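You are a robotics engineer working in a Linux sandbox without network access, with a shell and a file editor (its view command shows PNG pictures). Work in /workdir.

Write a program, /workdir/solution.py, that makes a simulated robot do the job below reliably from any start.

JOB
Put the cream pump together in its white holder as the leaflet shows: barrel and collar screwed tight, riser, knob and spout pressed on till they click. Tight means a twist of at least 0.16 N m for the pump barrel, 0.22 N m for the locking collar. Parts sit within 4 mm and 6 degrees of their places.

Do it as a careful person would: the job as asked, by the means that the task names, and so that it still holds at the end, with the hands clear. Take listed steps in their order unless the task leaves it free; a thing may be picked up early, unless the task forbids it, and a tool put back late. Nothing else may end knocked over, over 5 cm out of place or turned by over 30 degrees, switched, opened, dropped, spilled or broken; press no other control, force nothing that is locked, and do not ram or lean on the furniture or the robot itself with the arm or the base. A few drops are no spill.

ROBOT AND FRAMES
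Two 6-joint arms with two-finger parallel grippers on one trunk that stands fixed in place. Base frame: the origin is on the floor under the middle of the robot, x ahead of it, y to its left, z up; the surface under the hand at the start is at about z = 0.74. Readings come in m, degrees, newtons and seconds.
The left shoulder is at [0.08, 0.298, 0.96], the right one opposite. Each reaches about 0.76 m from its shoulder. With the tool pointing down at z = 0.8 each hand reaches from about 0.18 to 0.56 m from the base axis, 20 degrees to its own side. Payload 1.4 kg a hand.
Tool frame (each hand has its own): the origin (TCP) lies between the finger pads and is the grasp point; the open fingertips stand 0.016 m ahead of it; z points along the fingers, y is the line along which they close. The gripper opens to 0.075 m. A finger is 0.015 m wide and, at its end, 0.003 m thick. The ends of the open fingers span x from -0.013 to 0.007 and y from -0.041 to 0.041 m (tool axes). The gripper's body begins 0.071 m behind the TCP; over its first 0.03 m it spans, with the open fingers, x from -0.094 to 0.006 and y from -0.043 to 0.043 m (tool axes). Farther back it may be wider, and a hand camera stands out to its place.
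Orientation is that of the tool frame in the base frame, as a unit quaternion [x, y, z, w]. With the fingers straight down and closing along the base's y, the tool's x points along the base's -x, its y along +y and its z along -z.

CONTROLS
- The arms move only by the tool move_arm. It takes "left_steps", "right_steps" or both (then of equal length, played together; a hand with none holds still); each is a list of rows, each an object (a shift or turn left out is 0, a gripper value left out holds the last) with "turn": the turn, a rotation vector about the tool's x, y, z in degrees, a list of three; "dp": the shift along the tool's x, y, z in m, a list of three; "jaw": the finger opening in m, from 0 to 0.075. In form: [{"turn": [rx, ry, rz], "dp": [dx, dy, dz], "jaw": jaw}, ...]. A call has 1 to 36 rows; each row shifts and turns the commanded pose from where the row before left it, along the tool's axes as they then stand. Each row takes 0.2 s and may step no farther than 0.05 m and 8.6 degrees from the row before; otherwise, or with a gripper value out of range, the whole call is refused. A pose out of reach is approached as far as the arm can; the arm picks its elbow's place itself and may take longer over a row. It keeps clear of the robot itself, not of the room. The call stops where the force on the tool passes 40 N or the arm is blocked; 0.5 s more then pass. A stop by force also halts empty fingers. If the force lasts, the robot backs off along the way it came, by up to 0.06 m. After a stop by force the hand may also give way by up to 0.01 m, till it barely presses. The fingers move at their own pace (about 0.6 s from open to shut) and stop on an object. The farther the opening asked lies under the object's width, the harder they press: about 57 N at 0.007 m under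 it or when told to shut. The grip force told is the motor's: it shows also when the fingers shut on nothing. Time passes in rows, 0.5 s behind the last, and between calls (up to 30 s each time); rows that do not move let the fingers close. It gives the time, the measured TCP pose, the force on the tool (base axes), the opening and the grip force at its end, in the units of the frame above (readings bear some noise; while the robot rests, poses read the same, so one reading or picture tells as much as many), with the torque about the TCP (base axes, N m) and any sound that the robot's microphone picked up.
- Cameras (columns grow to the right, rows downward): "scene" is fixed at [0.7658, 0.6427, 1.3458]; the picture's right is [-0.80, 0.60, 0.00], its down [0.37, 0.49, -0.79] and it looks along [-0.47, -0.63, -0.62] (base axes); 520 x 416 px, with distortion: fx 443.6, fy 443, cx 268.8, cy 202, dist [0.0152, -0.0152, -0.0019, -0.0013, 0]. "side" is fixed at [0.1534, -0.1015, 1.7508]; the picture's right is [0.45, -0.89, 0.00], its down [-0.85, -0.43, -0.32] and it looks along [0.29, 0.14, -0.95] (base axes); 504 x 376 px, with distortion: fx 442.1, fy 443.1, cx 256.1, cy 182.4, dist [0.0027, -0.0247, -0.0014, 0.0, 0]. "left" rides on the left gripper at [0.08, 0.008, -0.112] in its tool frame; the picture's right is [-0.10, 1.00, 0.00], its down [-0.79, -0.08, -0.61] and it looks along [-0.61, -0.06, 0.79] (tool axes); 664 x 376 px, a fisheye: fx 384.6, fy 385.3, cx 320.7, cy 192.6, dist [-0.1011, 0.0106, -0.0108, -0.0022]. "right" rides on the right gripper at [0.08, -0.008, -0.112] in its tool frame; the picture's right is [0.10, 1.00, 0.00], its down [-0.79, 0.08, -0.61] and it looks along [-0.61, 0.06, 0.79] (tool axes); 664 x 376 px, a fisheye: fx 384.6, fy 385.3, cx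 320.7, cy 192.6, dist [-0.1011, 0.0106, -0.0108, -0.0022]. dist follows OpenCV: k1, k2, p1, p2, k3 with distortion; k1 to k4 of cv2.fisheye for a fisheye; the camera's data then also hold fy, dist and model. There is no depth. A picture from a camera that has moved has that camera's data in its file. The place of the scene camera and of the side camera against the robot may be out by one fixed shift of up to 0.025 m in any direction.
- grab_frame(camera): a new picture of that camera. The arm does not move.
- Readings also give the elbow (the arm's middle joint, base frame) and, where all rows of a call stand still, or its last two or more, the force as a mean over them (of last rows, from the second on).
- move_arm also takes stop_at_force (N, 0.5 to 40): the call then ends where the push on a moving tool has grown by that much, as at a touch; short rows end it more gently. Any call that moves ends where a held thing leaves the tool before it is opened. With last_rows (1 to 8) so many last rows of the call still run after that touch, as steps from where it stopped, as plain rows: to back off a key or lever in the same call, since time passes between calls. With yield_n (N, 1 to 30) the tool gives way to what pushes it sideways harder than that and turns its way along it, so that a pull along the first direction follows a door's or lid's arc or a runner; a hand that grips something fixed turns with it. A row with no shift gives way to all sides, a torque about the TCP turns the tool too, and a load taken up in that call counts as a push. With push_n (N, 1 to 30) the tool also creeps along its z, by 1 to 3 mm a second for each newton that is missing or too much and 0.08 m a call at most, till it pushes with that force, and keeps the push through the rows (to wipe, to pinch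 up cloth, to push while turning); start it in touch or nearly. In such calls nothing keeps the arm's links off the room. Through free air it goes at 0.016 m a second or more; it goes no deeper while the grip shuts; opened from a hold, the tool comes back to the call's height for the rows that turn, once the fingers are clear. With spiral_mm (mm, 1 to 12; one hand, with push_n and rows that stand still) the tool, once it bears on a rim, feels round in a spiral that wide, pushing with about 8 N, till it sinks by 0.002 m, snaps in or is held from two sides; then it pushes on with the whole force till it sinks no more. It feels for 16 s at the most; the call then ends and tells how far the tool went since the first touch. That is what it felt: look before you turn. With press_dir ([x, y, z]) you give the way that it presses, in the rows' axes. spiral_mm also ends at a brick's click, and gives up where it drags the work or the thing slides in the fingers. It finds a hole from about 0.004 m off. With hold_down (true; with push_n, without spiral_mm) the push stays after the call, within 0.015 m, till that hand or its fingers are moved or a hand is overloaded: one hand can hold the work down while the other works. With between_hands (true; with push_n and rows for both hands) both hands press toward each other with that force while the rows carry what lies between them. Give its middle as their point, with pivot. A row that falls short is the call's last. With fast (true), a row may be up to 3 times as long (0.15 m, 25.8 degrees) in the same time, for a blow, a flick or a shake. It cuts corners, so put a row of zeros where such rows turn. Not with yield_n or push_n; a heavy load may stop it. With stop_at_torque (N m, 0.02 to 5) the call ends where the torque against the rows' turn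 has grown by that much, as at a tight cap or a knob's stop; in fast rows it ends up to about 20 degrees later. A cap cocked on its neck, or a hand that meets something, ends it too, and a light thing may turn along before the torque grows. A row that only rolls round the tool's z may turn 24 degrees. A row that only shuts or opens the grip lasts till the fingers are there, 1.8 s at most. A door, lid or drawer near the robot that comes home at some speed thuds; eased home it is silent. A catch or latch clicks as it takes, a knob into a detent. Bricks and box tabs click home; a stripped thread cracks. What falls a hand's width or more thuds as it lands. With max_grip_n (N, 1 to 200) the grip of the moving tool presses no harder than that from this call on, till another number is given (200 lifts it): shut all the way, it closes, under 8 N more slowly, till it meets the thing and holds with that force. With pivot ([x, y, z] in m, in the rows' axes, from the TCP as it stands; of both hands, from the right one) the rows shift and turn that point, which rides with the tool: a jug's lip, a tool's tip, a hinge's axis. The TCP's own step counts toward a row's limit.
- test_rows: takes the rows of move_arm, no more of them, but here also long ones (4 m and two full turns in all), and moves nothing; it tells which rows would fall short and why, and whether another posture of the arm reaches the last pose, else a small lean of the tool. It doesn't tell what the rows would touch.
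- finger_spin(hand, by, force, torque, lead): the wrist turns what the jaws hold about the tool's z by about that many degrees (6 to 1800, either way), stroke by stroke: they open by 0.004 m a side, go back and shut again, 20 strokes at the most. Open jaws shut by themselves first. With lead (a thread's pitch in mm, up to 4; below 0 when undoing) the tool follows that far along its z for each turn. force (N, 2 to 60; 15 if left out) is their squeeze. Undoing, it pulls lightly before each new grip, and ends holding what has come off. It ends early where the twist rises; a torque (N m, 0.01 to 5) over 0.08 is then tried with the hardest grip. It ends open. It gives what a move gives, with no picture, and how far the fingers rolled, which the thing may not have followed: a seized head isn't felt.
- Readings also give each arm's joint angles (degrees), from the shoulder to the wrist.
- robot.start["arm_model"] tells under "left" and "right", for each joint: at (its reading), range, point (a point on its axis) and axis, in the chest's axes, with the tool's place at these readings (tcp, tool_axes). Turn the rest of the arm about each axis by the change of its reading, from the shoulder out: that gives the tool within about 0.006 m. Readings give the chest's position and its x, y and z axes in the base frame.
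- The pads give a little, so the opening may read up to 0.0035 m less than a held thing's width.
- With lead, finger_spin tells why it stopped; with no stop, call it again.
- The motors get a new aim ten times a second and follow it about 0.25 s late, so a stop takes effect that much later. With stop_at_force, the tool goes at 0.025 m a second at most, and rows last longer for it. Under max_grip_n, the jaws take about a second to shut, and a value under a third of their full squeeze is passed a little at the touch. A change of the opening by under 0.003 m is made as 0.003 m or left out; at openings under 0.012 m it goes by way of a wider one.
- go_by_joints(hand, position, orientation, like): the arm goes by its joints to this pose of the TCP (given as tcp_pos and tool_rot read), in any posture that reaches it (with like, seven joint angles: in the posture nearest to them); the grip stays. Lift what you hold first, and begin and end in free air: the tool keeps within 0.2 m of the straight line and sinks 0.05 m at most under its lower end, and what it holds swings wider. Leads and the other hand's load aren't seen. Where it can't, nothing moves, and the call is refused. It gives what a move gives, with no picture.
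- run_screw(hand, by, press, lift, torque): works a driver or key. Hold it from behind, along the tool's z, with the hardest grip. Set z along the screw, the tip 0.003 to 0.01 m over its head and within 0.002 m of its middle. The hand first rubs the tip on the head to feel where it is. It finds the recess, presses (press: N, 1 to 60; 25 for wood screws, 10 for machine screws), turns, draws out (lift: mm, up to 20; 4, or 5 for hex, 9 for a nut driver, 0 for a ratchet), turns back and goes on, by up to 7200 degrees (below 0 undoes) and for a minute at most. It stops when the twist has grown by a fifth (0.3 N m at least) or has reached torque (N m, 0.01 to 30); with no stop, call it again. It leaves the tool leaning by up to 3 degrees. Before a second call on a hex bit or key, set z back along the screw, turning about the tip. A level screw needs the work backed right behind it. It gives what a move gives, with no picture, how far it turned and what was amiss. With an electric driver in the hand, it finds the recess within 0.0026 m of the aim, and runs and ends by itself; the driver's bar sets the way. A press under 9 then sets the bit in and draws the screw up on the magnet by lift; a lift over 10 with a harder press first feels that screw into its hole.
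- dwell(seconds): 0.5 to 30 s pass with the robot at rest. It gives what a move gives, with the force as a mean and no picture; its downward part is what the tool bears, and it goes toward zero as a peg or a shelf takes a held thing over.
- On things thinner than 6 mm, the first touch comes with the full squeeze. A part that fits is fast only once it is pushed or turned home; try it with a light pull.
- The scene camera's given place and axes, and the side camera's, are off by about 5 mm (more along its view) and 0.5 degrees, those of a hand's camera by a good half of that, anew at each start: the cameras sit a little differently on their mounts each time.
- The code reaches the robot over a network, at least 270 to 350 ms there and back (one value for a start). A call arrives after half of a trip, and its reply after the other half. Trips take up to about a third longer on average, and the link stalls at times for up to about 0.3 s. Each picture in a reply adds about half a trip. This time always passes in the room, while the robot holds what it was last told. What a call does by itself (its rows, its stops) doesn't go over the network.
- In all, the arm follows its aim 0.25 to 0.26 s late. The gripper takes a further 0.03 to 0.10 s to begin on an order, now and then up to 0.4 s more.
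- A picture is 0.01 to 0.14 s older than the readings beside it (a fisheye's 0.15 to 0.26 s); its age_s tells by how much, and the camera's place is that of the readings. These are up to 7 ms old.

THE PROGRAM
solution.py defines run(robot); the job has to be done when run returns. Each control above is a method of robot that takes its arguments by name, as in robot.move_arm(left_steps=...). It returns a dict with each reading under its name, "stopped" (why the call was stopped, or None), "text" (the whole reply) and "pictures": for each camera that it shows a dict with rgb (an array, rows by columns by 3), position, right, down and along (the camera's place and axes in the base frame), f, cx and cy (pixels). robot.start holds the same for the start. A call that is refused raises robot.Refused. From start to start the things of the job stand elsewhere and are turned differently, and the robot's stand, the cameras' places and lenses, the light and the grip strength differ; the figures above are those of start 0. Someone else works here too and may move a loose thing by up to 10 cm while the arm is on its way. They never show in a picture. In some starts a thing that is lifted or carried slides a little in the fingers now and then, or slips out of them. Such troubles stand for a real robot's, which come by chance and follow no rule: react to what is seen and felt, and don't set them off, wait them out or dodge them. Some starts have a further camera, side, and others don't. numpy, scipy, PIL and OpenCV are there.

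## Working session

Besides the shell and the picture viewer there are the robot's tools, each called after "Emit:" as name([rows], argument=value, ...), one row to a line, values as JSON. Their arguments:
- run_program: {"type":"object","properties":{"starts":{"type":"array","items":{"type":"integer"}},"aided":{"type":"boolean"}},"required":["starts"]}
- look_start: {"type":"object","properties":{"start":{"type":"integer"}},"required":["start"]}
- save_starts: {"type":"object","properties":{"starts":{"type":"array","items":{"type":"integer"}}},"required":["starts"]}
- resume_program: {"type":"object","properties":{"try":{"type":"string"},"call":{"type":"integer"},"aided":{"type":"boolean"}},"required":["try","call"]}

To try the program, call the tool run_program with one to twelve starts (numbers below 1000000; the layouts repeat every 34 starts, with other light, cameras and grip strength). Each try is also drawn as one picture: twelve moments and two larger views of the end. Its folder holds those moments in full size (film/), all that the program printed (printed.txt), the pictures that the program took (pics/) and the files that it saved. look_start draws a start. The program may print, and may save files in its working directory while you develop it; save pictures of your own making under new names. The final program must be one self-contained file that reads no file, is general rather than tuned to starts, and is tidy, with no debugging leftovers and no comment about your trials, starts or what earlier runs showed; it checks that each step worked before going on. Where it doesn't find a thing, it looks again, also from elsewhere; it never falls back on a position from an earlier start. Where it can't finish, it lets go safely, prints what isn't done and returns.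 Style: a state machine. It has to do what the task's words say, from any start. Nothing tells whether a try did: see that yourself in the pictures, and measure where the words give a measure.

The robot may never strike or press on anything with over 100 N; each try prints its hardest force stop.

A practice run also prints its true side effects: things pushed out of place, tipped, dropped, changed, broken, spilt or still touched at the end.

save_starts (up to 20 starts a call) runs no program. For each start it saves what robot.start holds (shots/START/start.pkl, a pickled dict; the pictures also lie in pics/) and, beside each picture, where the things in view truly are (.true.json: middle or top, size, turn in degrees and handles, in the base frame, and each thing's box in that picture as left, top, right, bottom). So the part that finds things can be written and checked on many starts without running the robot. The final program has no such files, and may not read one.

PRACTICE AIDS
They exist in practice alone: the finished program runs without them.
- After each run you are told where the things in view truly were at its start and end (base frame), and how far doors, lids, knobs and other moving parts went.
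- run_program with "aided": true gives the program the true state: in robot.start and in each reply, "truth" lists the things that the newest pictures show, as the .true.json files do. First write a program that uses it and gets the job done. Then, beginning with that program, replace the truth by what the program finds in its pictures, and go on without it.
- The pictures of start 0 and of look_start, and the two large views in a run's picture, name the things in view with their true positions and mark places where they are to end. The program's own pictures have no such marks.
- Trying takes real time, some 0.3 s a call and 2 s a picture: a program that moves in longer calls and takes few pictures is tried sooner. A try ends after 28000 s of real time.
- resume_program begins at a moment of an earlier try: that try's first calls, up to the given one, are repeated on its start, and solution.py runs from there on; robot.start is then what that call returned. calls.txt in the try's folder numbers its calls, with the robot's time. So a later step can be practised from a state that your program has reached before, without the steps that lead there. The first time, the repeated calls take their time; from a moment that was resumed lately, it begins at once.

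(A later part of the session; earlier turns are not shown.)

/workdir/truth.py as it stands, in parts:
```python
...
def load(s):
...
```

```bash
cd /workdir && cat src/38_terrain.py src/40_world.py src/50_arm.py src/55_grasp.py src/70_cell.py
```

```text
class Terrain:
    """The height of all that stands in the way, on a grid, widened by several margins."""
    CORNER, SIZE = np.array([0.0, -0.75]), np.array([900, 1500])
    MARGINS = (1, 2, 4, 7, 12, 20, 32)

    def __init__(self, pieces):
        heights = np.full(self.SIZE, TABLE, np.float32)
        for shape, place in pieces:
            self.stamp(heights, shape, place)
        kernels = [cv2.getStructuringElement(kind, (3, 3)) for kind in (cv2.MORPH_RECT, cv2.MORPH_CROSS)]
        levels = []
        for margin in range(1, self.MARGINS[-1] + 1):
            heights = cv2.dilate(heights, kernels[margin % 2])
            if margin in self.MARGINS:
                levels.append(heights)
        self.levels = cv2.merge(levels).reshape(-1, len(levels))

    def cells(self, points):
        return np.clip(np.rint((points[..., :2] - self.CORNER) / MM).astype(int), 0, self.SIZE - 1)

    def stamp(self, heights, shape, place):
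        cells = self.cells(carry(place, shape.skin))
        low, high = np.maximum(cells.min(0) - 2, 0), np.minimum(cells.max(0) + 3, self.SIZE)
        coarse = 1 if shape.step < 5 * MM else 3
        grid = np.moveaxis(np.mgrid[low[0]:high[0]:coarse, low[1]:high[1]:coarse], 0, -1)
        sky = place[:3, 3] + 1000 * EZ
        floor = np.pad(grid.reshape(-1, 2) * MM + self.CORNER, ((0, 0), (0, 1)))
        eye, rays = carry(inverse(place), sky), (floor - sky) @ place[:3, :3] / sky[2]
        depth = np.full(len(rays), np.inf)
        for solid in shape.solids:
            enter, leave = solid.crossing(eye, rays)
            depth = np.where(enter < leave, np.minimum(depth, enter), depth)
        for cut in shape.cuts if shape is HOLDER else ():
            enter, leave = cut.crossing(eye, rays)
            depth = np.where(enter < leave, np.maximum(depth, leave), depth)
        tops = (sky[2] - depth).reshape(grid.shape[:2]).repeat(coarse, 0).repeat(coarse, 1)
        patch = heights[low[0]:high[0], low[1]:high[1]]
        np.maximum(patch, tops[:patch.shape[0], :patch.shape[1]], out=patch)

    def floors(self, points):
        """For each margin, the highest top within it of each point."""
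        cells = self.cells(points)
        return self.levels.take(cells[..., 0] * self.SIZE[1] + cells[..., 1], 0)

    def clearance(self, points):
        room = points[..., 2:].astype(np.float32) - self.floors(points)
        return np.minimum(room, np.float32(MM) * np.array(self.MARGINS, np.float32)).max(-1)

    def room(self, hand, postures, gap, load=None):
        """For each posture, the least clearance of the arm beyond what its parts need. `load` is
        a shape with its pose in the hand."""
        pieces = hand.pieces(postures, gap)
        tools = pieces[0][1]
        clouds = [(shape.skin, places) for shape, places in pieces]
        clouds += [(FINGERTIPS[side], tools @ shifted(y=side * gap / 2)) for side in FINGERTIPS]
        least = np.full(len(postures), np.inf)
        for points, places in clouds:
            alive = least > -2 * MM
            need = 0.05 * length(carry_all(places[:1], points)[0] - carry(tools[0], 0.01 * EZ))
            need = np.minimum(np.maximum(need - 0.025 * gap, 0), 12 * MM)
            spare = self.clearance(carry_all(places[alive], points)) - need
            least[alive] = np.minimum(least[alive], spare.min(1))
        if load:
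            points = carry_all(tools @ load[1], load[0].skin)
            least = np.minimum(least, self.clearance(points).min(1))
        return least


SHAPES = {"holder": HOLDER, "left board": BOARD, "right board": BOARD, "leaflet": LEAFLET,
          "body": BODY, "first ball": BALL, "second ball": BALL, "barrel": BARREL, "riser": RISER,
          "spring": SPRING, "plunger": PLUNGER, "cover": COVER, "collar": COLLAR, "knob": KNOB,
          "spout": SPOUT}
RESTS = {"left board": LEFT_RESTS, "right board": RIGHT_RESTS}


class World:
    def __init__(self, start):
        self.belief = Belief()
        self.hands = {name: Hand(self.belief, name, start) for name in ("left", "right")}
        self.things = {name: Thing(self.belief, name, shape) for name, shape in SHAPES.items()}

    def known(self):
        return [thing for thing in self.things.values() if thing.known]

    def pieces(self, but=()):
        """The shapes of the known things with their poses."""
        things = [thing for thing in self.known() if thing not in but]
        return ([(thing.shape, thing.pose()) for thing in things]
                + [(RESTS[thing.name], thing.pose()) for thing in things if thing.name in RESTS])

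    def other(self, hand):
        return self.hands["right" if hand.name == "left" else "left"]

    def terrain(self, but=(), arm=None):
        """What is in the way: the things, the surroundings and perhaps one hand with its arm."""
        return Terrain([(SURROUNDINGS, np.eye(4)), *self.pieces(but), *(arm.pieces() if arm else ())])

    def screens(self, hand, but=()):
        """All that may hide something from a hand's camera, in that camera's frame."""
        back = inverse(hand.camera.pose())
        pieces = self.pieces(but) + hand.pieces()[1:4] + self.other(hand).pieces()
        return [(shape, back @ place) for shape, place in pieces]

    def in_view(self, hand, thing, within):
        points = carry(seen(hand.camera, thing), thing.shape.skin[::7])
        return (hand.lens.shows(hand.lens.project(points)) & (length(points) < within)).mean() > 0.1

    def match(self, hand, picture, things, wobble):
        """Fits some things to the picture together, and learns from those that fit."""
        guesses = [(thing.shape, seen(hand.camera, thing), self.screens(hand, [thing])) for thing in things]
        rows = np.vstack([self.belief.between(hand.camera, thing)[1] for thing in things])
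        slacks = [slack_of(shape, relative) for shape, relative, _ in guesses]
        prior = rows @ (self.belief.covariance + 6 * wobble) @ rows.T + block_diag(*slacks)
        fits = fit_outlines(picture, guesses, prior)
        good = [found for found in zip(things, fits, slacks) if found[1].share > 0.42]
        if good:
            self.belief.observe(hand.camera, [found[0] for found in good], [found[1] for found in good],
                                block_diag(*(found[2] for found in good)), wobble)
        return fits

    def learn(self, hand, picture, *things):
        """Places the camera by the things at rest, and then fits each of these."""
        resting = [thing for thing in self.known() if not thing.held() and thing not in things
                   and thing.shape is not LEAFLET and self.in_view(hand, thing, 0.4)]
        anchors = [thing for thing in resting + list(things) if not thing.held() and thing.shape.tone != "chrome"]
        fits = dict(zip(anchors, self.match(hand, picture, anchors, hand.wobble()))) if anchors else {}
        for thing in things:
            if thing not in fits or fits[thing].share < 0.42:
                wobble = thing.wobble() + (thing.parent.wobble() if thing.held() and thing.parent is not hand else 0)
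                fits[thing], = self.match(hand, picture, [thing], wobble)
        return [fits[thing] for thing in things]

    def match_fingers(self, hand, picture):
        """Learns from the fingers in the picture how the camera sits on the hand."""
        jaws = Shape("dark", finger(-1, picture.gap / MM) + finger(1, picture.gap / MM))
        relative, rows = self.belief.between(hand.camera, hand)
        slack = np.diag(spread(0.1, 0.15) ** 2)
        prior = 2 * rows @ self.belief.covariance @ rows.T + slack
        fit, = fit_outlines(picture, [(jaws, relative, [(PALM, relative)])], prior)
        if fit.share > 0.4:
            self.belief.observe(hand.camera, [hand], [fit], slack, 0)
        return fit


# ---------------------------------------------------------------------------------------------
# Moving an arm.
# ---------------------------------------------------------------------------------------------

class Setback(Exception):
    """Something did not go as planned, and the step has to be tried anew."""


OPEN, SHUT = 0.075, 0.0


def joint_line(start, end, step=5 * DEG):
    count = 1 + int(abs(end - start).max() / step)
    return np.linspace(start, end, count + 1)[1:]


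class Arm:
    def __init__(self, robot, world, hand):
        self.robot, self.world, self.hand, self.name = robot, world, hand, hand.name
        self.command, self.reply, self.load = hand.reading, robot.start, None
        self.parking = np.array([10 * hand.side, -12, 108, 66, 0, 0]) * DEG

    def call(self, control, **arguments):
        reply = self.reply = getattr(self.robot, control)(**arguments)
        for name, hand in self.world.hands.items():
            turn = Rotation.from_quat(reply[name + "_tool_rot"]).as_matrix()
            hand.arrive(pose(turn, reply[name + "_tcp_pos"]), reply[name + "_finger_gap"])
        if reply["stopped"]:
            self.command = self.hand.reading
        return reply

    def play(self, commands, step=0.04, jaw=None, rest=0, **options):
        """Sends the command through these poses. Tells why it was stopped, if it was."""
        rows = []
        for goal in commands:
            whole = to_twist(inverse(self.command) @ goal)
            count = 1 + int(max(length(whole[:3]) / (8 * DEG), length(whole[3:]) / step))
            for remaining in range(count, 0, -1):
                twist = to_twist(inverse(self.command) @ goal) / remaining
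                self.command = self.command @ from_twist(twist)
                rows.append({"turn": (twist[:3] / DEG).tolist(), "dp": twist[3:].tolist()})
        rows += [{"turn": [0, 0, 0], "dp": [0, 0, 0]} for _ in range(rest)]
        if jaw is not None:
            rows[0]["jaw"] = float(np.clip(jaw, SHUT, OPEN))
        for first in range(0, len(rows), 36):
            options[self.name + "_steps"] = rows[first:first + 36]
            if self.call("move_arm", **options)["stopped"]:
                break
        return self.reply["stopped"]

    def lag(self):
        """Where the command stands, seen from the tool."""
        return inverse(self.hand.reading) @ self.command

    def posture_for(self, tool):
        posture = self.hand.kinematics.solve(tool)
        if self.hand.leeway(posture) < -1 * DEG:
            raise Setback(f"out of the {self.name} arm's reach")
        return posture

    def glide(self, *tools, **options):
        """Moves through these true poses in straight lines."""
        lag = self.lag()
        return self.play([self.hand.reading_at(self.posture_for(tool)) @ lag for tool in tools], **options)

    def settle(self, tool, within=0.4 * MM, point=(0, 0, 0)):
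        """Glides to a pose, and makes up for friction till this point of the tool is there."""
        for _ in range(4):
            miss = inverse(self.hand.pose()) @ tool
            if length(carry(miss, point) - point) < within and length(to_twist(miss)[:3]) < 0.7 * DEG:
                break
            if self.glide(tool, step=0.015):
                raise Setback(f"the {self.name} arm was stopped")

    def jaws(self, gap, **options):
        self.play([self.command], jaw=gap, **options)
        return self.hand.gap

    def way_up(self, posture):
        """Postures above this one, 20 mm apart, with the tool leaning out where it has to."""
        kinematics, way = self.hand.kinematics, [posture]
        leans = [turned((np.sin(posture[0]), -np.cos(posture[0]), 0), lean * DEG) for lean in range(25)]
        while len(way) < 13:
            tool = shifted(z=0.02) @ kinematics.forward(way[-1])
            postures = kinematics.solve(np.array([about(tool[:3, 3], lean) @ tool for lean in leans]))
            fine = self.hand.leeway(postures) > min(3 * DEG, self.hand.leeway(way[-1]))
            if not fine.any() or tool[2, 3] > 1.08:
                break
            way.append(postures[fine.argmax()])
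        return np.array(way)

    def route(self, goal, gap):
        """Postures that lead to the goal up, across and down again; None if all are blocked."""
        terrain = self.world.terrain([self.load], self.world.other(self.hand))
        load = self.load and (self.load.shape, self.load.local)
        up, down = self.way_up(self.hand.posture()), self.way_up(goal)
        rooms = [terrain.room(self.hand, way, gap, load) for way in (up, down)]
        usable = [np.minimum.accumulate(room) >= min(room[0], 0) - 2 * MM for room in rooms]
        pairs = sorted(itertools.product(*map(np.flatnonzero, usable)), key=sum)
        for need in (12 * MM, 5 * MM, 0):
            for rise, fall in pairs:
                if min(rooms[0][rise], rooms[1][fall]) >= need:
                    across = joint_line(up[rise], down[fall], 2 * DEG)
                    if terrain.room(self.hand, across, gap, load).min() >= need:
                        return [*up[1:rise + 1], *joint_line(up[rise], down[fall]), *down[:fall][::-1]]
        return None

    def travel(self, goal, jaw=None):
        """Goes to a posture through free air, after the other arm has made way if it must."""
        gap = self.hand.gap if jaw is None else max(jaw, self.hand.gap)
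        route = self.route(goal, gap)
        if route is None and not self.partner.parked():
            self.partner.park()
            route = self.route(goal, gap)
        if route is None:
            raise Setback(f"no free way for the {self.name} arm")
        if jaw is not None and self.world.terrain().room(self.hand, self.hand.posture()[None], gap) < 2 * MM:
            self.follow(route[:3])
            route = route[3:] or route[-1:]
        self.follow(route, jaw=jaw)

    def follow(self, postures, **options):
        self.command = self.hand.reading
        if self.play([self.hand.reading_at(posture) for posture in postures], rest=2, **options):
            raise Setback(f"the {self.name} arm was stopped")

    def parked(self):
        return abs(self.hand.posture() - self.parking).max() < 5 * DEG

    def park(self):
        route = None if self.parked() else self.route(self.parking, self.hand.gap)
        if route:
            self.follow(route)

    def picture(self):
        data = self.robot.grab_frame(camera=self.name)["pictures"][self.name]
        self.hand.arrive(camera_pose(data) @ inverse(self.hand.mount), self.hand.gap)
        return Picture(data, self.hand.joints, self.hand.gap)


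# ---------------------------------------------------------------------------------------------
# Choosing grasps and viewpoints.
# ---------------------------------------------------------------------------------------------

@dataclass(frozen=True)
class Grip:
    """A place to hold a part by (millimetres): round about its z, or flat across its y."""
    point: tuple
    width: float
    cost: float = 0
    round: bool = True


GRIPS = {
    BODY: (Grip((RISER_X, 0, 33), 31.8, 0.3), Grip((8, 0, 16), 36, round=False)),
    BALL: (Grip((0, 0, 7), 14),),
    BARREL: (Grip((0, 0, 70), 41.2), Grip((0, 0, 50), 41.2, 0.1)),
    RISER: (Grip((0, 0, 94), 22), Grip((0, 0, 65), 22, 0.1)),
    SPRING: (Grip((0, 0, 45), 24), Grip((0, 0, 32), 24, 0.3)),
    PLUNGER: (Grip((0, 0, 53), 13.9), Grip((0, 0, 40), 13.9, 0.3)),
    COVER: (Grip((3, 0, 8), 56.2, round=False), Grip((-25, 0, 8), 56.2, 0.5, False),
            Grip((30, 0, 8), 56.2, 0.5, False)),
    COLLAR: (Grip((0, 0, 12), 49.5),),
    KNOB: (Grip((0, 0, 18.5), 35.5),),
    SPOUT: (Grip((0, 0, 17), 24.4),),
}
SYMMETRIC = BALL, BARREL, RISER, SPRING, PLUNGER, COLLAR, KNOB
FINGERTIP = 16 * MM


@dataclass
class Grasp:
    tool: np.ndarray        # in the part's axes
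    point: np.ndarray
    width: float
    cost: float
    family: int             # shared by grasps that differ only by a turn about the part's z


@lru_cache
def grasps_of(shape):
    grasps, down = [], turned(EY, np.pi)
    depths = {11: 0, 7.5: 0.2, 4.5: 0.6} if shape is not BALL else {4.5: 0, 2.5: 0.5}
    kinds = itertools.product(GRIPS[shape], depths, range(-170, 181, 10))
    for family, (grip, depth, pitch) in enumerate(kinds):
        point = np.array(grip.point) * MM
        lean = down @ turned(EY, pitch * DEG) @ shifted(z=depth * MM - FINGERTIP)
        grasps += [Grasp(shifted(*point) @ turned(EZ, azimuth * DEG) @ lean, point, grip.width * MM,
                         grip.cost + depths[depth], family)
                   for azimuth in range(0, 360, 15 if grip.round else 180)]
    return grasps


def rate_grasps(hand, grasps, place, terrain, opening, lift):
    """The cost of each grasp on a part at this pose, where the hand comes and goes from above."""
    tools = place @ np.array([grasp.tool for grasp in grasps])
    postures = hand.kinematics.solve(tools)
    leeway = np.minimum(hand.leeway(postures), hand.leeway(hand.kinematics.solve(shifted(z=lift) @ tools)))
    tilt, slope = np.arccos(np.clip(-tools[:, 2, 2], -1, 1)), abs(tools[:, 2, 1])
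    fine = (leeway > 3 * DEG) & (tilt < 85 * DEG) & (slope < 0.4)
    room, widths = np.full(len(grasps), -1.0), np.array([grasp.width for grasp in grasps])
    for width in np.unique(widths[fine]):
        group = fine & (widths == width)
        room[group] = terrain.room(hand, postures[group], min(width + opening, OPEN))
    cost = ((tilt / (55 * DEG)) ** 2 + 8 * slope ** 2 + 2 * np.exp(-leeway / (10 * DEG))
            + 1.5 * np.exp(-np.maximum(room, 0) / (2 * MM)))
    return np.where(room > 0, cost, np.inf)


def pair_grasps(shape, pick, put):
    """The cheapest grasp for both ends, as (cost, grasp at the pick, grasp at the put)."""
    grasps = grasps_of(shape)
    pick = pick + [grasp.cost for grasp in grasps]
    partner = np.arange(len(grasps))
    if shape in SYMMETRIC:
        families = np.array([grasp.family for grasp in grasps])
        order = np.lexsort((put, families))
        partner = order[np.searchsorted(families[order], families)]
    best = np.argmin(pick + put[partner])
    return pick[best] + put[partner[best]], grasps[best], grasps[partner[best]]


@lru_cache
def camera_rosette():
    """Directions to look along, each with the ways that the camera may be turned on it."""
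    sights = np.array([turned(EZ, azimuth * DEG) @ turned(EY, elevation * DEG) @ pose(np.c_[-EY, -EZ, EX])
                       for azimuth in range(0, 360, 15) for elevation in (12, 22, 35, 50, 65, 85)])
    turns = np.array([turned(EZ, spin * DEG) @ turned(EY, aside * DEG) @ turned(EX, -above * DEG)
                      for spin in range(-180, 180, 30) for aside, above in ((0, 3), (0, 14), (-25, 12), (25, 12))])
    return (sights[:, None] @ turns).reshape(-1, 4, 4), sights[:, :3, 2].repeat(len(turns), 0)


def hidden_by(pieces, eye, points):
    rays = points.reshape(-1, 3) - eye
    depths = [shape.thickness(carry(inverse(place), eye), rays @ place[:3, :3], 0, 1) for shape, place in pieces]
    return (sum(depths, np.zeros(len(rays))) > 0).reshape(points.shape[:-1])


def viewpoints(world, hand, points, preference, but=(), gap=OPEN):
    """Postures from which a hand's camera sees these points, the best first. `preference` gives
    the cost of looking along each of several directions."""
    centre, reaches = points.mean(0), (0.16, 0.19, 0.23, 0.3)
    cameras, views = (np.concatenate([array] * len(reaches)) for array in camera_rosette())
    distances = np.repeat(reaches, len(views) // len(reaches))
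    cameras[:, :3, 3] = centre - views * distances[:, None]
    postures = hand.kinematics.solve(cameras @ inverse(hand.camera.local))
    leeway = hand.leeway(postures)
    cameras, views, distances, postures, leeway = (array[leeway > 4 * DEG] for array in
                                                   (cameras, views, distances, postures, leeway))
    local = (points - cameras[:, None, :3, 3]) @ cameras[:, :3, :3]
    own = [(shape, inverse(hand.camera.pose()) @ place) for shape, place in hand.pieces(gap=gap)[1:4]]
    hidden = ~hand.lens.shows(hand.lens.project(local), 20) | hidden_by(own, np.zeros(3), local)
    cost = (preference(views) + distances / 0.1 + np.exp(-leeway / (8 * DEG))
            + 0.15 * abs(postures - hand.posture()).max(1))
    order = np.argsort(cost + 4 * hidden.mean(1))[:1200]
    terrain = world.terrain(arm=world.other(hand))
    screens, chosen = world.other(hand).pieces() + world.pieces(but), {}
    for index in order[terrain.room(hand, postures[order], gap) > 8 * MM]:
        eye = cameras[index, :3, 3]
        if tuple(eye) not in chosen and len(chosen) < 60:
            chosen[tuple(eye)] = cost[index] + 4 * (hidden[index] | hidden_by(screens, eye, points)).mean(), index
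    return [postures[index] for _, index in sorted(chosen.values())]


# ---------------------------------------------------------------------------------------------
# Skills: looking, picking up and putting down.
# ---------------------------------------------------------------------------------------------

# Postures of the left arm (degrees) from which its camera sees its half of the table.
SURVEY = np.array([[-40, 5, 110, 80, -10, -45], [-20, 40, 65, 65, 20, -90], [-5, 5, 120, 45, 40, -100],
                   [25, 35, 80, 60, 35, -95], [5, 35, 65, 80, -20, 95], [-30, 35, 80, 65, -40, 95],
                   [-10, -15, 135, 50, -40, 90], [-40, -25, 150, 25, -35, 95]]) * DEG


@dataclass
class Carry:
    """A way to bring a part somewhere: the arm, its grasp, and the part's pose at the end."""
    cost: float
    arm: Arm
    grasp: Grasp
    goal: np.ndarray


class Cell:
    def __init__(self, robot):
        self.world = World(robot.start)
        self.things = self.world.things
        self.arms = [Arm(robot, self.world, hand) for hand in self.world.hands.values()]
        self.arms[0].partner, self.arms[1].partner = self.arms[::-1]

    def look(self, arm, *things):
        return self.world.learn(arm.hand, arm.picture(), *things)

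    def straighten(self, thing):
        """Turns the axes of a round thing about its own z so that x is level."""
        place = thing.pose()
        if thing.shape is BALL:
            thing.turn_axes(about(BALL.centre, pose(place[:3, :3].T)))
        elif thing.shape in SYMMETRIC:
            thing.turn_axes(turned(EZ, np.arctan2(-place[2, 0], place[2, 1])))

    def plan_carry(self, thing, goal, lift=0.03):
        self.straighten(thing)
        grasps = grasps_of(thing.shape)
        here = self.world.terrain()
        there = Terrain([(SURROUNDINGS, np.eye(4)), (thing.shape, goal), *self.world.pieces([thing])])
        options = []
        for arm in self.arms:
            pick = rate_grasps(arm.hand, grasps, thing.pose(), here, 0.012, 0.03)
            put = rate_grasps(arm.hand, grasps, goal, there, 0.008, lift)
            cost, first, last = pair_grasps(thing.shape, pick, put)
            options.append(Carry(cost, arm, first, goal @ last.tool @ inverse(first.tool)))
        return min(options, key=lambda option: option.cost)

    def pick(self, arm, thing, grasp):
        hand = arm.hand
        arm.travel(arm.posture_for(shifted(z=0.03) @ thing.pose() @ grasp.tool), grasp.width + 0.012)
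        thing.doubt((1, 1, 2), (2, 2, 0.5))
        for height in (0.012, 0):
            self.look(arm, thing)
            arm.settle(shifted(z=height) @ thing.pose() @ grasp.tool, 0.7 * MM)
        self.look(arm, thing)
        arm.settle(thing.pose() @ grasp.tool, 0.7 * MM)
        gap = arm.jaws(SHUT)
        if not -0.0045 < gap - grasp.width < 0.002:
            arm.jaws(grasp.width + 0.012)
            raise Setback(f"missed the {thing.name}")
        self.take_over(arm, thing, grasp)
        arm.glide(shifted(z=0.028) @ hand.pose(), step=0.01)

    def take_over(self, arm, thing, grasp):
        """The pads have drawn the part into their middle, and parallel to them."""
        local = seen(arm.hand, thing)
        point = carry(local, grasp.point)
        across = local[:3, :3] @ grasp.tool[:3, 1]
        if next(grip.round for grip in GRIPS[thing.shape] if grip.width * MM == grasp.width):
            across = unit(EY - local[:3, 2] * local[1, 2])
        thing.reset(arm.hand, shifted(y=-point[1]) @ about(point, swing(across, EY)) @ local)
        thing.loosen(spread((1, 2, 1.5), (1, 0.3, 1)), arm.hand.pose() @ shifted(*point * (1, 0, 1)))
        arm.load, arm.grasp = thing, grasp

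    def tool_for(self, thing, place):
        """The tool pose that brings the held thing to this pose."""
        return place @ inverse(thing.local)

    def watch(self, arm, points, but):
        """Brings an arm's camera to look at these points from across the other camera's view."""
        theirs = unit((points.mean(0) - arm.partner.hand.camera.pose()[:3, 3]) * (1, 1, 0))

        def preference(views):
            return 1.5 * (unit(views * (1, 1, 0)) @ theirs) ** 2 + 4 * (views[:, 2] + 0.45) ** 2

        postures = viewpoints(self.world, arm.hand, points, preference, but)
        if not postures:
            raise Setback("no view of the work")
        arm.travel(postures[0], OPEN)
```

```bash
cd /workdir && cat build.sh dev/hooks.py dev/xbase.py dev/x1.py dev/x2.py dev/lib.py dev/view.py dev/replay.py dev/fake.py truth.py; ls runs; ls start0/pics
```

```text
#!/bin/sh
# ./build.sh -> final ; ./build.sh dev/x.py -> with hooks and that run()
cd /workdir
if [ -z "$1" ]; then cat src/*.py > solution.py; else cat src/*.py dev/hooks.py "$@" > solution.py; fi
python -c "import solution" && wc -l solution.py
# ---- dev hooks ----
import pickle, time, traceback
LOG=[]; CALLS=[0]
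def note(*a):
    print(CALLS[0],*a); LOG.append(('note',CALLS[0],' '.join(map(str,a))))
class Spy:
    def __init__(s,robot): s._r=robot; s.start=robot.start; s.Refused=robot.Refused; s.truth=robot.start.get('truth')
    def __getattr__(s,name):
        if name.startswith('_'): raise AttributeError(name)
        f=getattr(s._r,name)
        def g(**k):
            r=f(**k); CALLS[0]+=1
            if r.get('truth') is not None: s.truth=r['truth']
            rr={a:b for a,b in r.items() if a!='pictures'}
            if r.get('pictures'): rr['pictures']={c:{**p,'rgb':cv2.imencode('.png',p['rgb'])[1]} for c,p in r['pictures'].items()}
            LOG.append(('call',CALLS[0],name,k,rr))
            extra=[l for l in r['text'].splitlines() if not l.startswith(('left_','right_','chest','time_s','left joints','right joints'))]
            if name!='grab_frame' and (extra or r.get('stopped')): note('  >',name,r.get('stopped'),' | '.join(extra)[:300])
            return r
        return g
_match=World.match
def match_logged(self,hand,picture,things,*a,**k):
    before=[seen(hand.camera,t) for t in things]; fits=_match(self,hand,picture,things,*a,**k)
    for t,b,fit in zip(things,before,fits): LOG.append(('fit',CALLS[0],hand.name,t.name,b,fit.relative,fit.share,fit.expected,hand.camera.pose(),hand.gap,hand.pose(),seen(hand.camera,t)))
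    return fits
World.match=match_logged
def save_log(): pickle.dump(LOG,open('log.pkl','wb'))
def snapshot(name,obj):
    pickle.dump(obj,open(f'snap_{name}.pkl','wb')); note('SNAP',name)
np.set_printoptions(precision=2,suppress=True,linewidth=200)
TN={'valve body':'body','pump barrel':'barrel','riser tube':'riser','return spring':'spring','pump plunger':'plunger','cover plate':'cover','locking collar':'collar','pump knob':'knob','pump spout':'spout'}
def named(truth):
    out={}
    for t in truth:
        if t['name'] in TN: out[TN[t['name']]]=t
        elif t['name']=='valve ball': out['second ball' if 'first ball' in out else 'first ball']=t
        elif t['name']=='drying board': out['left board' if t['centre'][1]>0 else 'right board']=t
    return out
def aid(c,truth):
    for n,t in named(truth).items():
        th=c.things[n]; R=turned(EZ,t['yaw']*DEG)
        if 'board' in n: th.reset(None,shifted(*t['centre'][:2],0.748)@R); th.doubt((0.02,0.02,0.5),(0.4,0.4,0.05))
        else: th.reset(None,shifted(*t['centre'])@R@shifted(*-th.shape.centre)); th.doubt((t['tilt']+.1,t['tilt']+.1,1),(.6,.6,.6))
        th.known=True
def survey(c,robot):
    for arm in c.arms:
        h=arm.hand; c.world.match_fingers(h,Picture(robot.start['pictures'][arm.name],h.joints,h.gap))
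        arm.jaws(0.014); c.world.match_fingers(h,arm.picture())
        for q in SURVEY:
            arm.follow(joint_line(h.posture(),q*(h.side,1,1,1,h.side,h.side)))
            c.look(arm)
        arm.follow(joint_line(h.posture(),arm.parking))
def state(arm,tag=''):
    r=arm.reply; n=arm.name; lag=arm.command[:3,3]-arm.hand.reading[:3,3]
    note(tag,n[0],'tcp',arm.hand.pose()[:3,3]*1e3,'lag',lag*1e3,'F',np.array(r.get(n+'_mean force',r[n+'_force'])),'T',np.array(r[n+'_wrist_torque']),'gap %.1f %.0fN'%(arm.hand.gap*1e3,r[n+'_finger_force']))
def tr(robot,*names):
    for t in robot.truth or []:
        if any(n in t['name'] for n in names): note('   truth',t['name'],t['centre'],t['yaw'],t['tilt'],t['foot_top_z'])
def rel(a,b):
    return to_twist(inverse(a)@b)/spread(1,1)
def freeze(c,name):
    R=c.arms[0].robot
    for a in c.arms: a.robot=None; a.reply={k:v for k,v in a.reply.items() if k!='pictures'}
    import io
    class P(pickle.Pickler):
        def persistent_id(s,o):
            if isinstance(o,Shape) or (isinstance(o,type) and o.__module__==Shape.__module__):
                for k,v in globals().items():
                    if v is o: return k
            return None
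    with open(f'snap_{name}.pkl','wb') as f: P(f).dump(c)
    for a in c.arms: a.robot=R
    note('SNAP',name)
def thaw(path,robot):
    class U(pickle.Unpickler):
        def persistent_load(s,k): return globals()[k]
        def find_class(s,m,n): return globals()[n] if n in globals() and not m.startswith(('numpy','builtins')) else super().find_class(m,n)
    c=U(open(path,'rb')).load()
    for a in c.arms: a.robot=robot
    return c
def run(robot):
    robot=Spy(robot)
    try: experiment(robot)
    except Exception: note(traceback.format_exc()[-900:])
    save_log()
def resume(robot,path):
    c=thaw('/workdir/runs/'+path,robot); return c
def down(arm): return (-arm.hand.pose()[2,:3]).tolist()
def still(arm,n=1,**k):
    r=arm.play([arm.command],rest=n-1,**k); return r
def truth_of(c,robot,*names):
    c.arms[0].robot.grab_frame(camera='scene'); tr(robot,*names)
def refit(c,arm,thing,turn=3,shift=2):
    b=thing.local.copy(); thing.loosen(spread(turn,shift),arm.hand.pose()); f=c.look(arm,thing)[0]; note('   in hand',f and '%.2f'%f.share,rel(b,thing.local))
def spiral(radius,pitch,step):
    a=np.sqrt(np.arange(0,(2*np.pi*radius/pitch)**2,4*np.pi*step/pitch)); return np.c_[np.cos(a),np.sin(a),0*a]*(a*pitch/2/np.pi)[:,None]
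def both_look(c,*things):
    for a in c.arms:
        f=c.look(a,*things); note(a.name,[x and '%.2f/%.0f'%(x.share,x.expected) for x in f],rel(things[0].pose(),things[-1].pose()))
def let_go(c,arm,parent,local,sd=(0.3,0.4)):
    thing=arm.load; arm.jaws(arm.hand.gap+0.01); arm.load=None; thing.reset(parent,local); thing.doubt(*sd)
    arm.glide(shifted(z=0.025)@arm.hand.pose(),step=0.008)
def bring(c,thing,goal,h=0.03):
    plan=c.plan_carry(thing,goal); arm=plan.arm; t=goal@plan.grasp.tool
    note(thing.name,'cost %.1f'%plan.cost,arm.name,'tilt %.0f'%(angle_between(t[:3,2],-EZ)/DEG),plan.grasp.point*1e3,arm.hand.kinematics.solve(plan.goal@plan.grasp.tool)/DEG)
    c.pick(arm,thing,plan.grasp); state(arm,'picked'); refit(c,arm,thing,0.1,0.1)
    arm.travel(arm.posture_for(c.tool_for(thing,shifted(z=h)@plan.goal)))
    return arm,plan.goal
def ring(place,r,z0,z1): return carry(place,np.vstack([round_about(1,0.8)*r*MM+EZ*z*MM for z in (z0,z1)]))
def both_look(c,*things):
    for a in c.arms:
        f=c.look(a,*things); note(a.name,[x and '%.2f/%.0f'%(x.share,x.expected) for x in f],rel(things[0].pose(),things[-1].pose()))
def experiment(robot):
    c=Cell(robot); aid(c,robot.truth); T=c.things
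    T['holder'].reset(None,shifted(0.487,0.001,0.747)@turned(EZ,-90*DEG)); T['holder'].doubt((.02,.02,1),(1.5,1.5,.5)); T['holder'].known=True
    T['leaflet'].reset(None,shifted(0.77,0.115,0.74)@turned(EZ,-86*DEG)); T['leaflet'].known=True
    survey(c,robot); freeze(c,'survey')
    body=T['body']; goal=T['holder'].pose()
    plan=c.plan_carry(body,goal); arm=plan.arm; note(plan.cost,arm.name,plan.grasp.width)
    c.pick(arm,body,plan.grasp); state(arm,'picked'); b=body.local.copy()
    c.look(arm,body); note('in hand',rel(b,body.local))
    arm.travel(arm.posture_for(c.tool_for(body,shifted(z=0.03)@goal)))
    c.watch(arm.partner,carry(goal,box(-55,55,-26,26,10,30).corners/1),[body,T['holder']])
    note('blind',rel(T['holder'].pose(),body.pose()))
    for z in (0.014,0.014):
        both_look(c,T['holder'],body)
        arm.settle(c.tool_for(body,T['holder'].pose()@shifted(z=z))); state(arm,'hover')
    tr(robot,'body'); freeze(c,'hover')
    for k in range(7):
        arm.glide(shifted(z=-0.003)@arm.hand.pose()); state(arm,rel(T['holder'].pose(),body.pose()))
    both_look(c,T['holder'],body)
    tr(robot,'body')
def experiment(robot):
    c=resume(robot,'010_start0/snap_hover.pkl'); T=c.things; arm=c.arms[0]; body=T['body']; H=T['holder']
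    arm.call('dwell',seconds=0.5); let_go(c,arm,H,shifted(z=MM)); both_look(c,H,body); arm.partner.park(); freeze(c,'body')
    for name,x,top in (('first ball',BARREL_X,30.4),('second ball',RISER_X,41.5)):
        ball=T[name]; seat=shifted(x*MM,0,top*MM)
        arm,goal=bring(c,ball,body.pose()@seat@shifted(z=0.003)); seat=seat@turned(EZ,heading((inverse(body.pose())@goal)[:3,0]))
        f=c.look(arm,body,ball); note([x and '%.2f/%.0f'%(x.share,x.expected) for x in f])
        arm.settle(c.tool_for(ball,body.pose()@seat@shifted(z=0.008)),1*MM); c.look(arm,body,ball)
        arm.settle(c.tool_for(ball,body.pose()@seat@shifted(z=0.001)),1*MM); state(arm,rel(body.pose()@seat,ball.pose())); truth_of(c,robot,'ball')
        let_go(c,arm,body,shifted(x*MM,0,0.016)); c.look(arm,body,ball); tr(robot,'ball','body')
    freeze(c,'balls')
import glob,sys,pickle,time,os
sys.path.insert(0,'/workdir'); sys.path.insert(0,'/workdir/dev')
os.environ.setdefault('OMP_NUM_THREADS','1'); os.environ.setdefault('OPENBLAS_NUM_THREADS','1')
for _f in sorted(glob.glob('/workdir/src/*.py')): exec(compile(open(_f).read(),_f,'exec'))
from util import grid,crop
from truth import load
np.set_printoptions(precision=3,suppress=True,linewidth=170)
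def start_of(s): return pickle.load(open(f'/workdir/shots/{s%34}/start.pkl','rb'))
def arrive(W,e):
    "feed a log entry's readings to the hands; returns hand, picture"
    for n,h in W.hands.items():
        if n==e['cam']: tool=camera_pose(e['pic'])@inverse(h.mount)
        else: tool=pose(Rotation.from_quat(e['r'][n+'_tool_rot']).as_matrix(),e['r'][n+'_tcp_pos'])
        h.arrive(tool,e['r'][n+'_finger_gap'])
    h=W.hands[e['cam']]; return h,Picture(e['pic'],h.joints,h.gap)
def zoom(picture,centre,size,n=400,pieces=(),screens=None,up=None,gamma=1):
    "pinhole crop round a camera-frame point with outlines of (shape, relative) drawn"
    D=length(centre); z=centre/D; x=unit(np.cross(z,up)) if up is not None else unit(np.cross(EY,z)); R=np.c_[x,np.cross(z,x),z]; f=n*D/size
    X,Y=np.meshgrid(np.arange(n)-n/2,np.arange(n)-n/2); u=picture.project(np.stack([X/f,Y/f,np.ones_like(X)],-1)@R.T).astype(np.float32)
    im=cv2.remap(picture.rgb,u[...,0],u[...,1],cv2.INTER_CUBIC)
    if gamma!=1: im=(255*(im/255.)**gamma).astype(np.uint8)
    for sh,rel in pieces:
        o=seen_outline(picture,sh,rel,[s for s in (screens or []) if not (s[0] is sh and np.allclose(s[1],rel,atol=2e-2))])
        P=carry(rel,o.points)@R
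        for p,out in zip(P[:,:2]/P[:,2:]*f+n/2,o.outer): cv2.circle(im,tuple(np.clip(p*16,-9999,99999).round().astype(int)),14,(0,255,0) if out else (255,0,255),-1,cv2.LINE_AA,4)
    return im
TN={'valve body':'body','pump barrel':'barrel','riser tube':'riser','return spring':'spring','pump plunger':'plunger','cover plate':'cover','locking collar':'collar','pump knob':'knob','pump spout':'spout'}
def named(truth):
    out={}
    for t in truth:
        if t['name'] in TN: out[TN[t['name']]]=t
        elif t['name']=='valve ball': out['second ball' if 'first ball' in out else 'first ball']=t
        elif t['name']=='drying board': out['left board' if t['centre'][1]>0 else 'right board']=t
    return out
def fit_outline(p,sh,rel,prior,scr):
    f,=fit_outlines(p,[(sh,rel,scr)],prior); return f if f.expected>1 else None
def rel(a,b): return to_twist(inverse(a)@b)/spread(1,1)
"view.py RUN call[,call..] [thing|-] [size]: overlays of logged fits (red=before, green/magenta=after)"
from lib import *
def loadlog(run):
    d=glob.glob(f'/workdir/runs/{run}*')[0]; return pickle.load(open(d+'/log.pkl','rb'))
def picture_at(L,n):
    e=next(e for e in L if e[0]=='call' and e[1]==n); cam,p=next(iter(e[4]['pictures'].items()))
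    return Picture({**p,'rgb':cv2.imdecode(p['rgb'],1)},None,None)
def draw(L,n,focus=None,size=None,px=480,plain=False):
    p=picture_at(L,n); F=[e for e in L if e[0]=='fit' and e[1]==n]
    lab=f'{n} '+' '.join(f'{e[3][:6]}:{e[6]:.2f}' for e in F)
    if not F: return p.rgb,lab
    hand=inverse(F[0][8])@F[0][10]; scr=[(PALM,hand)]+[(FINGERS[s],hand@shifted(y=s*F[0][9]/2)) for s in (-1,1)]
    e=next((e for e in F if e[3]==focus),F[-1]); sh=SHAPES[e[3]]
    if focus=='-':
        im=cv2.resize(p.rgb,None,fx=1.4,fy=1.4,interpolation=cv2.INTER_CUBIC)
        for e in F:
            o=seen_outline(p,SHAPES[e[3]],e[5],scr)
            for u in (p.project(carry(e[5],o.points))+.5)*1.4-.5: cv2.circle(im,tuple((u*16).astype(int)),12,(0,255,0) if e[6]>0.4 else (255,0,0),-1,cv2.LINE_AA,4)
        return im,lab
    return zoom(p,carry(e[5],sh.centre),size or sh.radius*2.3,px,[] if plain else [(SHAPES[f[3]],f[5]) for f in F],scr+[(SHAPES[f[3]],f[5]) for f in F],F[0][8][2,:3],0.7),lab
if __name__=='__main__':
    L=loadlog(sys.argv[1]); focus=sys.argv[3] if len(sys.argv)>3 else None; size=float(sys.argv[4]) if len(sys.argv)>4 else None
    R=[draw(L,int(n.rstrip('p')),focus,size,plain=n.endswith('p')) for n in sys.argv[2].split(',')]
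    grid([r[0] for r in R],2 if focus=='-' else 4,'/workdir/tmp/a.png',1,[r[1] for r in R])
"static replay of logged pictures through the current matcher"
from view import *
exec(open('/workdir/dev/hooks.py').read()); exec(open('/workdir/dev/xbase.py').read())
class R0:
    def __init__(s,n): s.start=start_of(n)
def feed(c,L,a,b,tag=0,show=True):
    W=c.world
    for e in L:
        if e[0]!='call' or not a<=e[1]<=b: continue
        CALLS[0]=e[1]+tag; r=e[4]
        if e[2]!='grab_frame':
            for n,h in W.hands.items(): h.arrive(pose(Rotation.from_quat(r[n+'_tool_rot']).as_matrix(),r[n+'_tcp_pos']),r[n+'_finger_gap'])
            continue
        n,d=next(iter(r['pictures'].items()))
        if n not in W.hands: continue
        h=W.hands[n]; h.arrive(camera_pose(d)@inverse(h.mount),h.gap); p=Picture({**d,'rgb':cv2.imdecode(d['rgb'],1)},h.joints,h.gap)
        LOG.append(('call',CALLS[0],*e[2:]))
        if tag==0 and e[1] in (2,22): W.match_fingers(h,p); continue
        t=time.time(); k=len(LOG); W.learn(h,p); F=LOG[k:]
        if F and show:
            m=max(F,key=lambda f:f[6]*f[7]); print(CALLS[0],n[0],'%.1fs'%(time.time()-t),rel(m[4],m[5]).round(1),' '.join('%s %.2f/%.0f'%(f[3][:5],f[6],f[7]) for f in F if f[7]>8))
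def fresh():
    c=Cell(R0(0)); aid(c,load(0)); T=c.things
    T['holder'].reset(None,shifted(0.487,0.001,0.747)@turned(EZ,-90*DEG)); T['holder'].doubt((.02,.02,1),(1.5,1.5,.5)); T['holder'].known=True
    for n,t in T.items():
        if 'board' in n: t.doubt((0,0,.5),(1,1,0))
    for n,h in c.world.hands.items(): c.world.match_fingers(h,Picture(start_of(0)['pictures'][n],h.joints,h.gap))
    return c
if __name__=='__main__':
    c=fresh(); T=c.things; feed(c,loadlog('010'),1,40)
    T['body'].reset(T['holder'],shifted(z=MM)); T['body'].doubt(.3,.4); T['first ball'].known=T['second ball'].known=False
    feed(c,loadlog('015'),1,73,100); print(rel(T['holder'].pose(),T['body'].pose()),T['holder'].pose()[:3,3])
    os.makedirs('/workdir/runs/replay',exist_ok=True); pickle.dump(LOG,open('/workdir/runs/replay/log.pkl','wb'))
"kinematic stand-in for the robot (blank pictures) to catch code errors"
import sys,pickle,numpy as np; sys.path.insert(0,'/workdir'); sys.path.insert(0,'/workdir/dev')
import solution as S
from truth import load
from scipy.spatial.transform import Rotation as R
class Fake:
    class Refused(Exception): pass
    def __init__(s,n):
        s.start=pickle.load(open(f'/workdir/shots/{n}/start.pkl','rb')); s.start['truth']=load(n); W=S.World(s.start)
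        s.T={k:h.reading for k,h in W.hands.items()}; s.M={k:h.mount for k,h in W.hands.items()}; s.gap={k:.075 for k in s.T}; s.shut=0.0318
    def r(s):
        o=dict(stopped=None,text='')
        for k,T in s.T.items(): o.update({k+'_tcp_pos':T[:3,3],k+'_tool_rot':R.from_matrix(T[:3,:3]).as_quat(),k+'_finger_gap':s.gap[k],k+'_force':[0,0,0],k+'_wrist_torque':[0,0,0],k+'_finger_force':0})
        return o
    def move_arm(s,**k):
        for h in s.T:
            for row in k.get(h+'_steps',[]):
                assert np.linalg.norm(row['dp'])<=0.05 and np.linalg.norm(row['turn'])<=8.6
                s.T[h]=s.T[h]@S.from_twist(np.r_[np.radians(row['turn']),row['dp']])
                if 'jaw' in row: s.gap[h]=row['jaw'] or s.gap[h]-0.013
        return s.r()
    def dwell(s,**k): return s.r()
    def grab_frame(s,camera):
        p=dict(s.start['pictures'][camera]); C=s.T[camera]@s.M[camera]; p.update(position=C[:3,3],right=C[:3,0],down=C[:3,1],along=C[:3,2],rgb=np.random.randint(100,104,p['rgb'].shape).astype(np.uint8))
        return dict(pictures={camera:p},text='',truth=s.start['truth'])
if __name__=='__main__':
    import os; os.chdir('/workdir/tmp'); S.run(Fake(int(sys.argv[1])))
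import json,glob,os
PARTS=['valve body','valve ball','pump barrel','riser tube','return spring','pump plunger','cover plate','locking collar','pump knob','pump spout']
def load(s):
    T={}
    for c in ['scene','side','left','right']:
        f=f'/workdir/shots/{s}/pics/000_{c}.true.json'
        if os.path.exists(f):
            for t in json.load(open(f))['things']:
                T[(t['name'],tuple(t['centre']))]=t
    return [T[k] for k in sorted(T)]
003_start0
004_start0
004_start17
005_start0
005_start24
006_start0
007_start0
008_start0
009_start0
010_start0
011_start0
012_start0
013_start0
014_start0
015_start0
replay
000_left.json
000_left.png
000_right.json
000_right.png
000_scene.json
000_scene.png
000_side.json
000_side.png
```

View /workdir/start0/pics/000_scene.png

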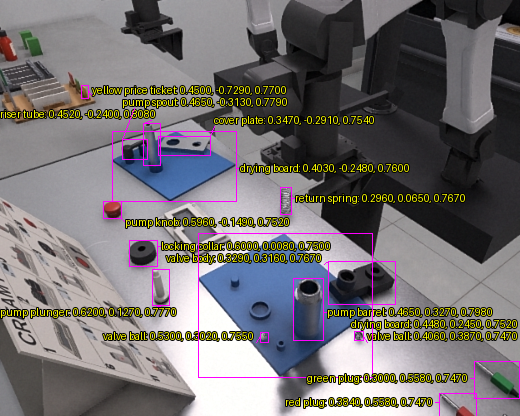

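```bash
cd /workdir && cat dev/util.py; ls runs/015_start0 runs/010_start0; tail -30 runs/015_start0/printed.txt; python -c "
from truth import load
for t in load(0): print(t)
"
```

```text
import sys; sys.path.insert(0,'/workdir/dev'); sys.path.insert(0,'/workdir')
import numpy as np, cv2, pickle
np.set_printoptions(precision=4,suppress=True,linewidth=160)
def grid(ims,nc,out,s=1,labels=None):
    L=[]
    for i,im in enumerate(ims):
        im=np.ascontiguousarray(im if im.ndim==3 else np.dstack([im]*3))
        if s!=1: im=cv2.resize(im,None,fx=s,fy=s,interpolation=cv2.INTER_CUBIC if s>1 else cv2.INTER_AREA)
        else: im=im.copy()
        cv2.putText(im,str(labels[i] if labels is not None else i),(3,15),0,0.5,(255,0,0),1,cv2.LINE_AA); L.append(im)
    H=max(i.shape[0] for i in L); W=max(i.shape[1] for i in L)
    L=[np.pad(i,((0,H-i.shape[0]),(0,W-i.shape[1]),(0,0))) for i in L]
    while len(L)%nc: L.append(np.zeros_like(L[0]))
    cv2.imwrite(out,np.vstack([np.hstack(L[i:i+nc]) for i in range(0,len(L),nc)])[:,:,::-1])
from base import *
def rectify(pic,C,M,w,h,res):
    "view of the plane z=0 of frame M"
    xs=(np.arange(int(w/res))+.5)*res-w/2; ys=h/2-(np.arange(int(h/res))+.5)*res
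    X,Y=np.meshgrid(xs,ys); u=project(pic,app(inv(C)@M,np.c_[X.ravel(),Y.ravel(),0*X.ravel()])).astype(np.float32)
    return cv2.remap(pic['rgb'],u[:,0].reshape(X.shape),u[:,1].reshape(X.shape),cv2.INTER_CUBIC)
def crop(pic,C,P,size,n=400,up=(0,0,1)):
    "pinhole view aimed at P, `size` metres wide there; returns image and virtual camera"
    d=np.asarray(P)-C[:3,3]; D=np.linalg.norm(d); z=d/D; x=np.cross(z,up); x/=np.linalg.norm(x); R=np.c_[x,np.cross(z,x),z]; f=n*D/size
    X,Y=np.meshgrid(np.arange(n)-n/2,np.arange(n)-n/2); u=project(pic,np.c_[X.ravel()/f,Y.ravel()/f,np.ones(n*n)]@R.T@C[:3,:3]).astype(np.float32)
    return cv2.remap(pic['rgb'],u[:,0].reshape(n,n),u[:,1].reshape(n,n),cv2.INTER_CUBIC),T(R,C[:3,3]),f
runs/010_start0:
calls.txt
film
film.png
log.pkl
pics
printed.txt
snap_hover.pkl
snap_survey.pkl
solution.py

runs/015_start0:
calls.txt
film
film.png
log.pkl
pics
printed.txt
snap_balls.pkl
snap_body.pkl
solution.py
4 left ['0.43/83', '0.30/79'] [0. 0. 0. 0. 0. 1.]
5 right ['0.59/120', '0.61/49'] [-0.05  0.03 -0.13  0.2   0.11  0.59]
6 SNAP body
6 first ball cost 1.4 left tilt 0 [0. 0. 7.] [-27.87  61.16  56.29  63.89   1.61 -87.59]
24 picked l tcp [525.76 300.16 786.91] lag [ 2.05 -1.35  0.49] F [-0.3 -0.5 -2.9] T [ 0.02 -0.05  0.01] gap 12.0 57N
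25    in hand 0.66 [ 0.    0.    0.   -0.41  1.14 -0.75]
27 ['0.37/70', '0.67/9']
36 [-0.06  0.11  0.06 -1.52 -0.26  2.34] l tcp [489.44  30.38 799.23] lag [-2.59  0.19 -4.38] F [-7.2  4.1  0.3] T [-0.03 -0.05 -0.04] gap 12.0 57N
37    truth valve ball [0.488, 0.027, 0.793] -65.0 1 [0.786, 0.8]
37    truth valve ball [0.406, 0.387, 0.747] 130.0 0 [0.74, 0.754]
40    truth valve body [0.488, 0.001, 0.768] -90.0 0 [0.748, 0.789]
40    truth valve ball [0.487, 0.03, 0.769] -95.0 45 [0.757, 0.781]
40    truth valve ball [0.406, 0.387, 0.747] 130.0 0 [0.74, 0.754]
40 second ball cost 1.7 left tilt 0 [0. 0. 7.] [-43.35  68.24  38.71  73.82   2.29 107.26]
56 picked l tcp [405.59 389.95 785.57] lag [ 1.24  1.82 -0.89] F [ 2.2  0.7 -3.3] T [-0.03 -0.04  0.02] gap 12.0 57N
57    in hand 0.65 [ 0.    0.   -0.    0.03  0.42 -0.14]
60 ['0.30/85', '0.85/9']
69 [-0.1   0.23 -0.17 -0.18  0.18  1.89] l tcp [487.08 -34.47 809.87] lag [3.23 1.06 1.11] F [-5.   5.4 -1.8] T [-0.02 -0.01 -0.03] gap 12.0 57N
70    truth valve ball [0.487, 0.03, 0.769] -95.0 45 [0.757, 0.781]
70    truth valve ball [0.482, -0.036, 0.803] -96.0 3 [0.795, 0.81]
73    truth valve body [0.488, 0.001, 0.768] -90.0 0 [0.748, 0.789]
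73    truth valve ball [0.487, 0.03, 0.769] -95.0 44 [0.758, 0.78]
73    truth valve ball [0.487, -0.034, 0.763] -54.0 95 [0.753, 0.773]
73 SNAP balls
{'name': 'cover plate', 'centre': [0.347, -0.291, 0.754], 'size': [0.12, 0.056, 0.013], 'yaw': 133.0, 'tilt': 0, 'foot_top_z': [0.748, 0.761], 'box': [359, 54, 498, 175]}
{'name': 'drying board', 'centre': [0.403, -0.248, 0.76], 'size': [0.24, 0.2, 0.039], 'yaw': -81.0, 'tilt': 0, 'foot_top_z': [0.74, 0.779], 'box': [335, 68, 563, 245]}
{'name': 'drying board', 'centre': [0.448, 0.245, 0.752], 'size': [0.24, 0.2, 0.024], 'yaw': -90.0, 'tilt': 0, 'foot_top_z': [0.74, 0.764], 'box': [592, 169, 673, 276]}
{'name': 'green plug', 'centre': [0.3, 0.558, 0.747], 'size': [0.014, 0.014, 0.068], 'yaw': -90.0, 'tilt': 90, 'foot_top_z': [0.74, 0.754]}
{'name': 'locking collar', 'centre': [0.6, 0.008, 0.75], 'size': [0.049, 0.049, 0.02], 'yaw': -3.0, 'tilt': 0, 'foot_top_z': [0.74, 0.76]}
{'name': 'pump barrel', 'centre': [0.465, 0.327, 0.798], 'size': [0.041, 0.041, 0.101], 'yaw': -75.0, 'tilt': 0, 'foot_top_z': [0.748, 0.849], 'box': [645, 222, 681, 283]}
{'name': 'pump knob', 'centre': [0.596, -0.149, 0.752], 'size': [0.036, 0.036, 0.024], 'yaw': 122.0, 'tilt': 0, 'foot_top_z': [0.74, 0.764]}
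{'name': 'pump plunger', 'centre': [0.62, 0.127, 0.777], 'size': [0.026, 0.026, 0.075], 'yaw': 12.0, 'tilt': 0, 'foot_top_z': [0.74, 0.815], 'box': [563, 284, 594, 329]}
{'name': 'pump spout', 'centre': [0.465, -0.313, 0.779], 'size': [0.025, 0.074, 0.028], 'yaw': -81.0, 'tilt': 1, 'foot_top_z': [0.764, 0.794], 'box': [366, 198, 395, 265]}
{'name': 'red plug', 'centre': [0.384, 0.558, 0.747], 'size': [0.014, 0.014, 0.068], 'yaw': -90.0, 'tilt': 90, 'foot_top_z': [0.74, 0.754], 'box': [689, 206, 694, 214]}
{'name': 'return spring', 'centre': [0.296, 0.065, 0.767], 'size': [0.024, 0.024, 0.055], 'yaw': -22.0, 'tilt': 0, 'foot_top_z': [0.74, 0.795], 'box': [633, 127, 661, 163]}
{'name': 'riser tube', 'centre': [0.452, -0.24, 0.808], 'size': [0.022, 0.022, 0.121], 'yaw': -81.0, 'tilt': 0, 'foot_top_z': [0.748, 0.869]}
{'name': 'valve ball', 'centre': [0.406, 0.387, 0.747], 'size': [0.014, 0.014, 0.014], 'yaw': 130.0, 'tilt': 0, 'foot_top_z': [0.74, 0.754], 'box': [672, 209, 676, 216]}
{'name': 'valve ball', 'centre': [0.53, 0.302, 0.755], 'size': [0.014, 0.014, 0.014], 'yaw': 159.0, 'tilt': 0, 'foot_top_z': [0.748, 0.762], 'box': [637, 256, 642, 264]}
{'name': 'valve body', 'centre': [0.329, 0.316, 0.767], 'size': [0.11, 0.052, 0.041], 'yaw': -8.0, 'tilt': 6, 'foot_top_z': [0.74, 0.793], 'box': [666, 148, 691, 214]}
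{'name': 'yellow price ticket', 'centre': [0.45, -0.729, 0.77], 'size': [0.032, 0.003, 0.04], 'yaw': -90.0, 'tilt': 0, 'foot_top_z': [0.75, 0.79], 'box': [18, 168, 46, 188]}
```

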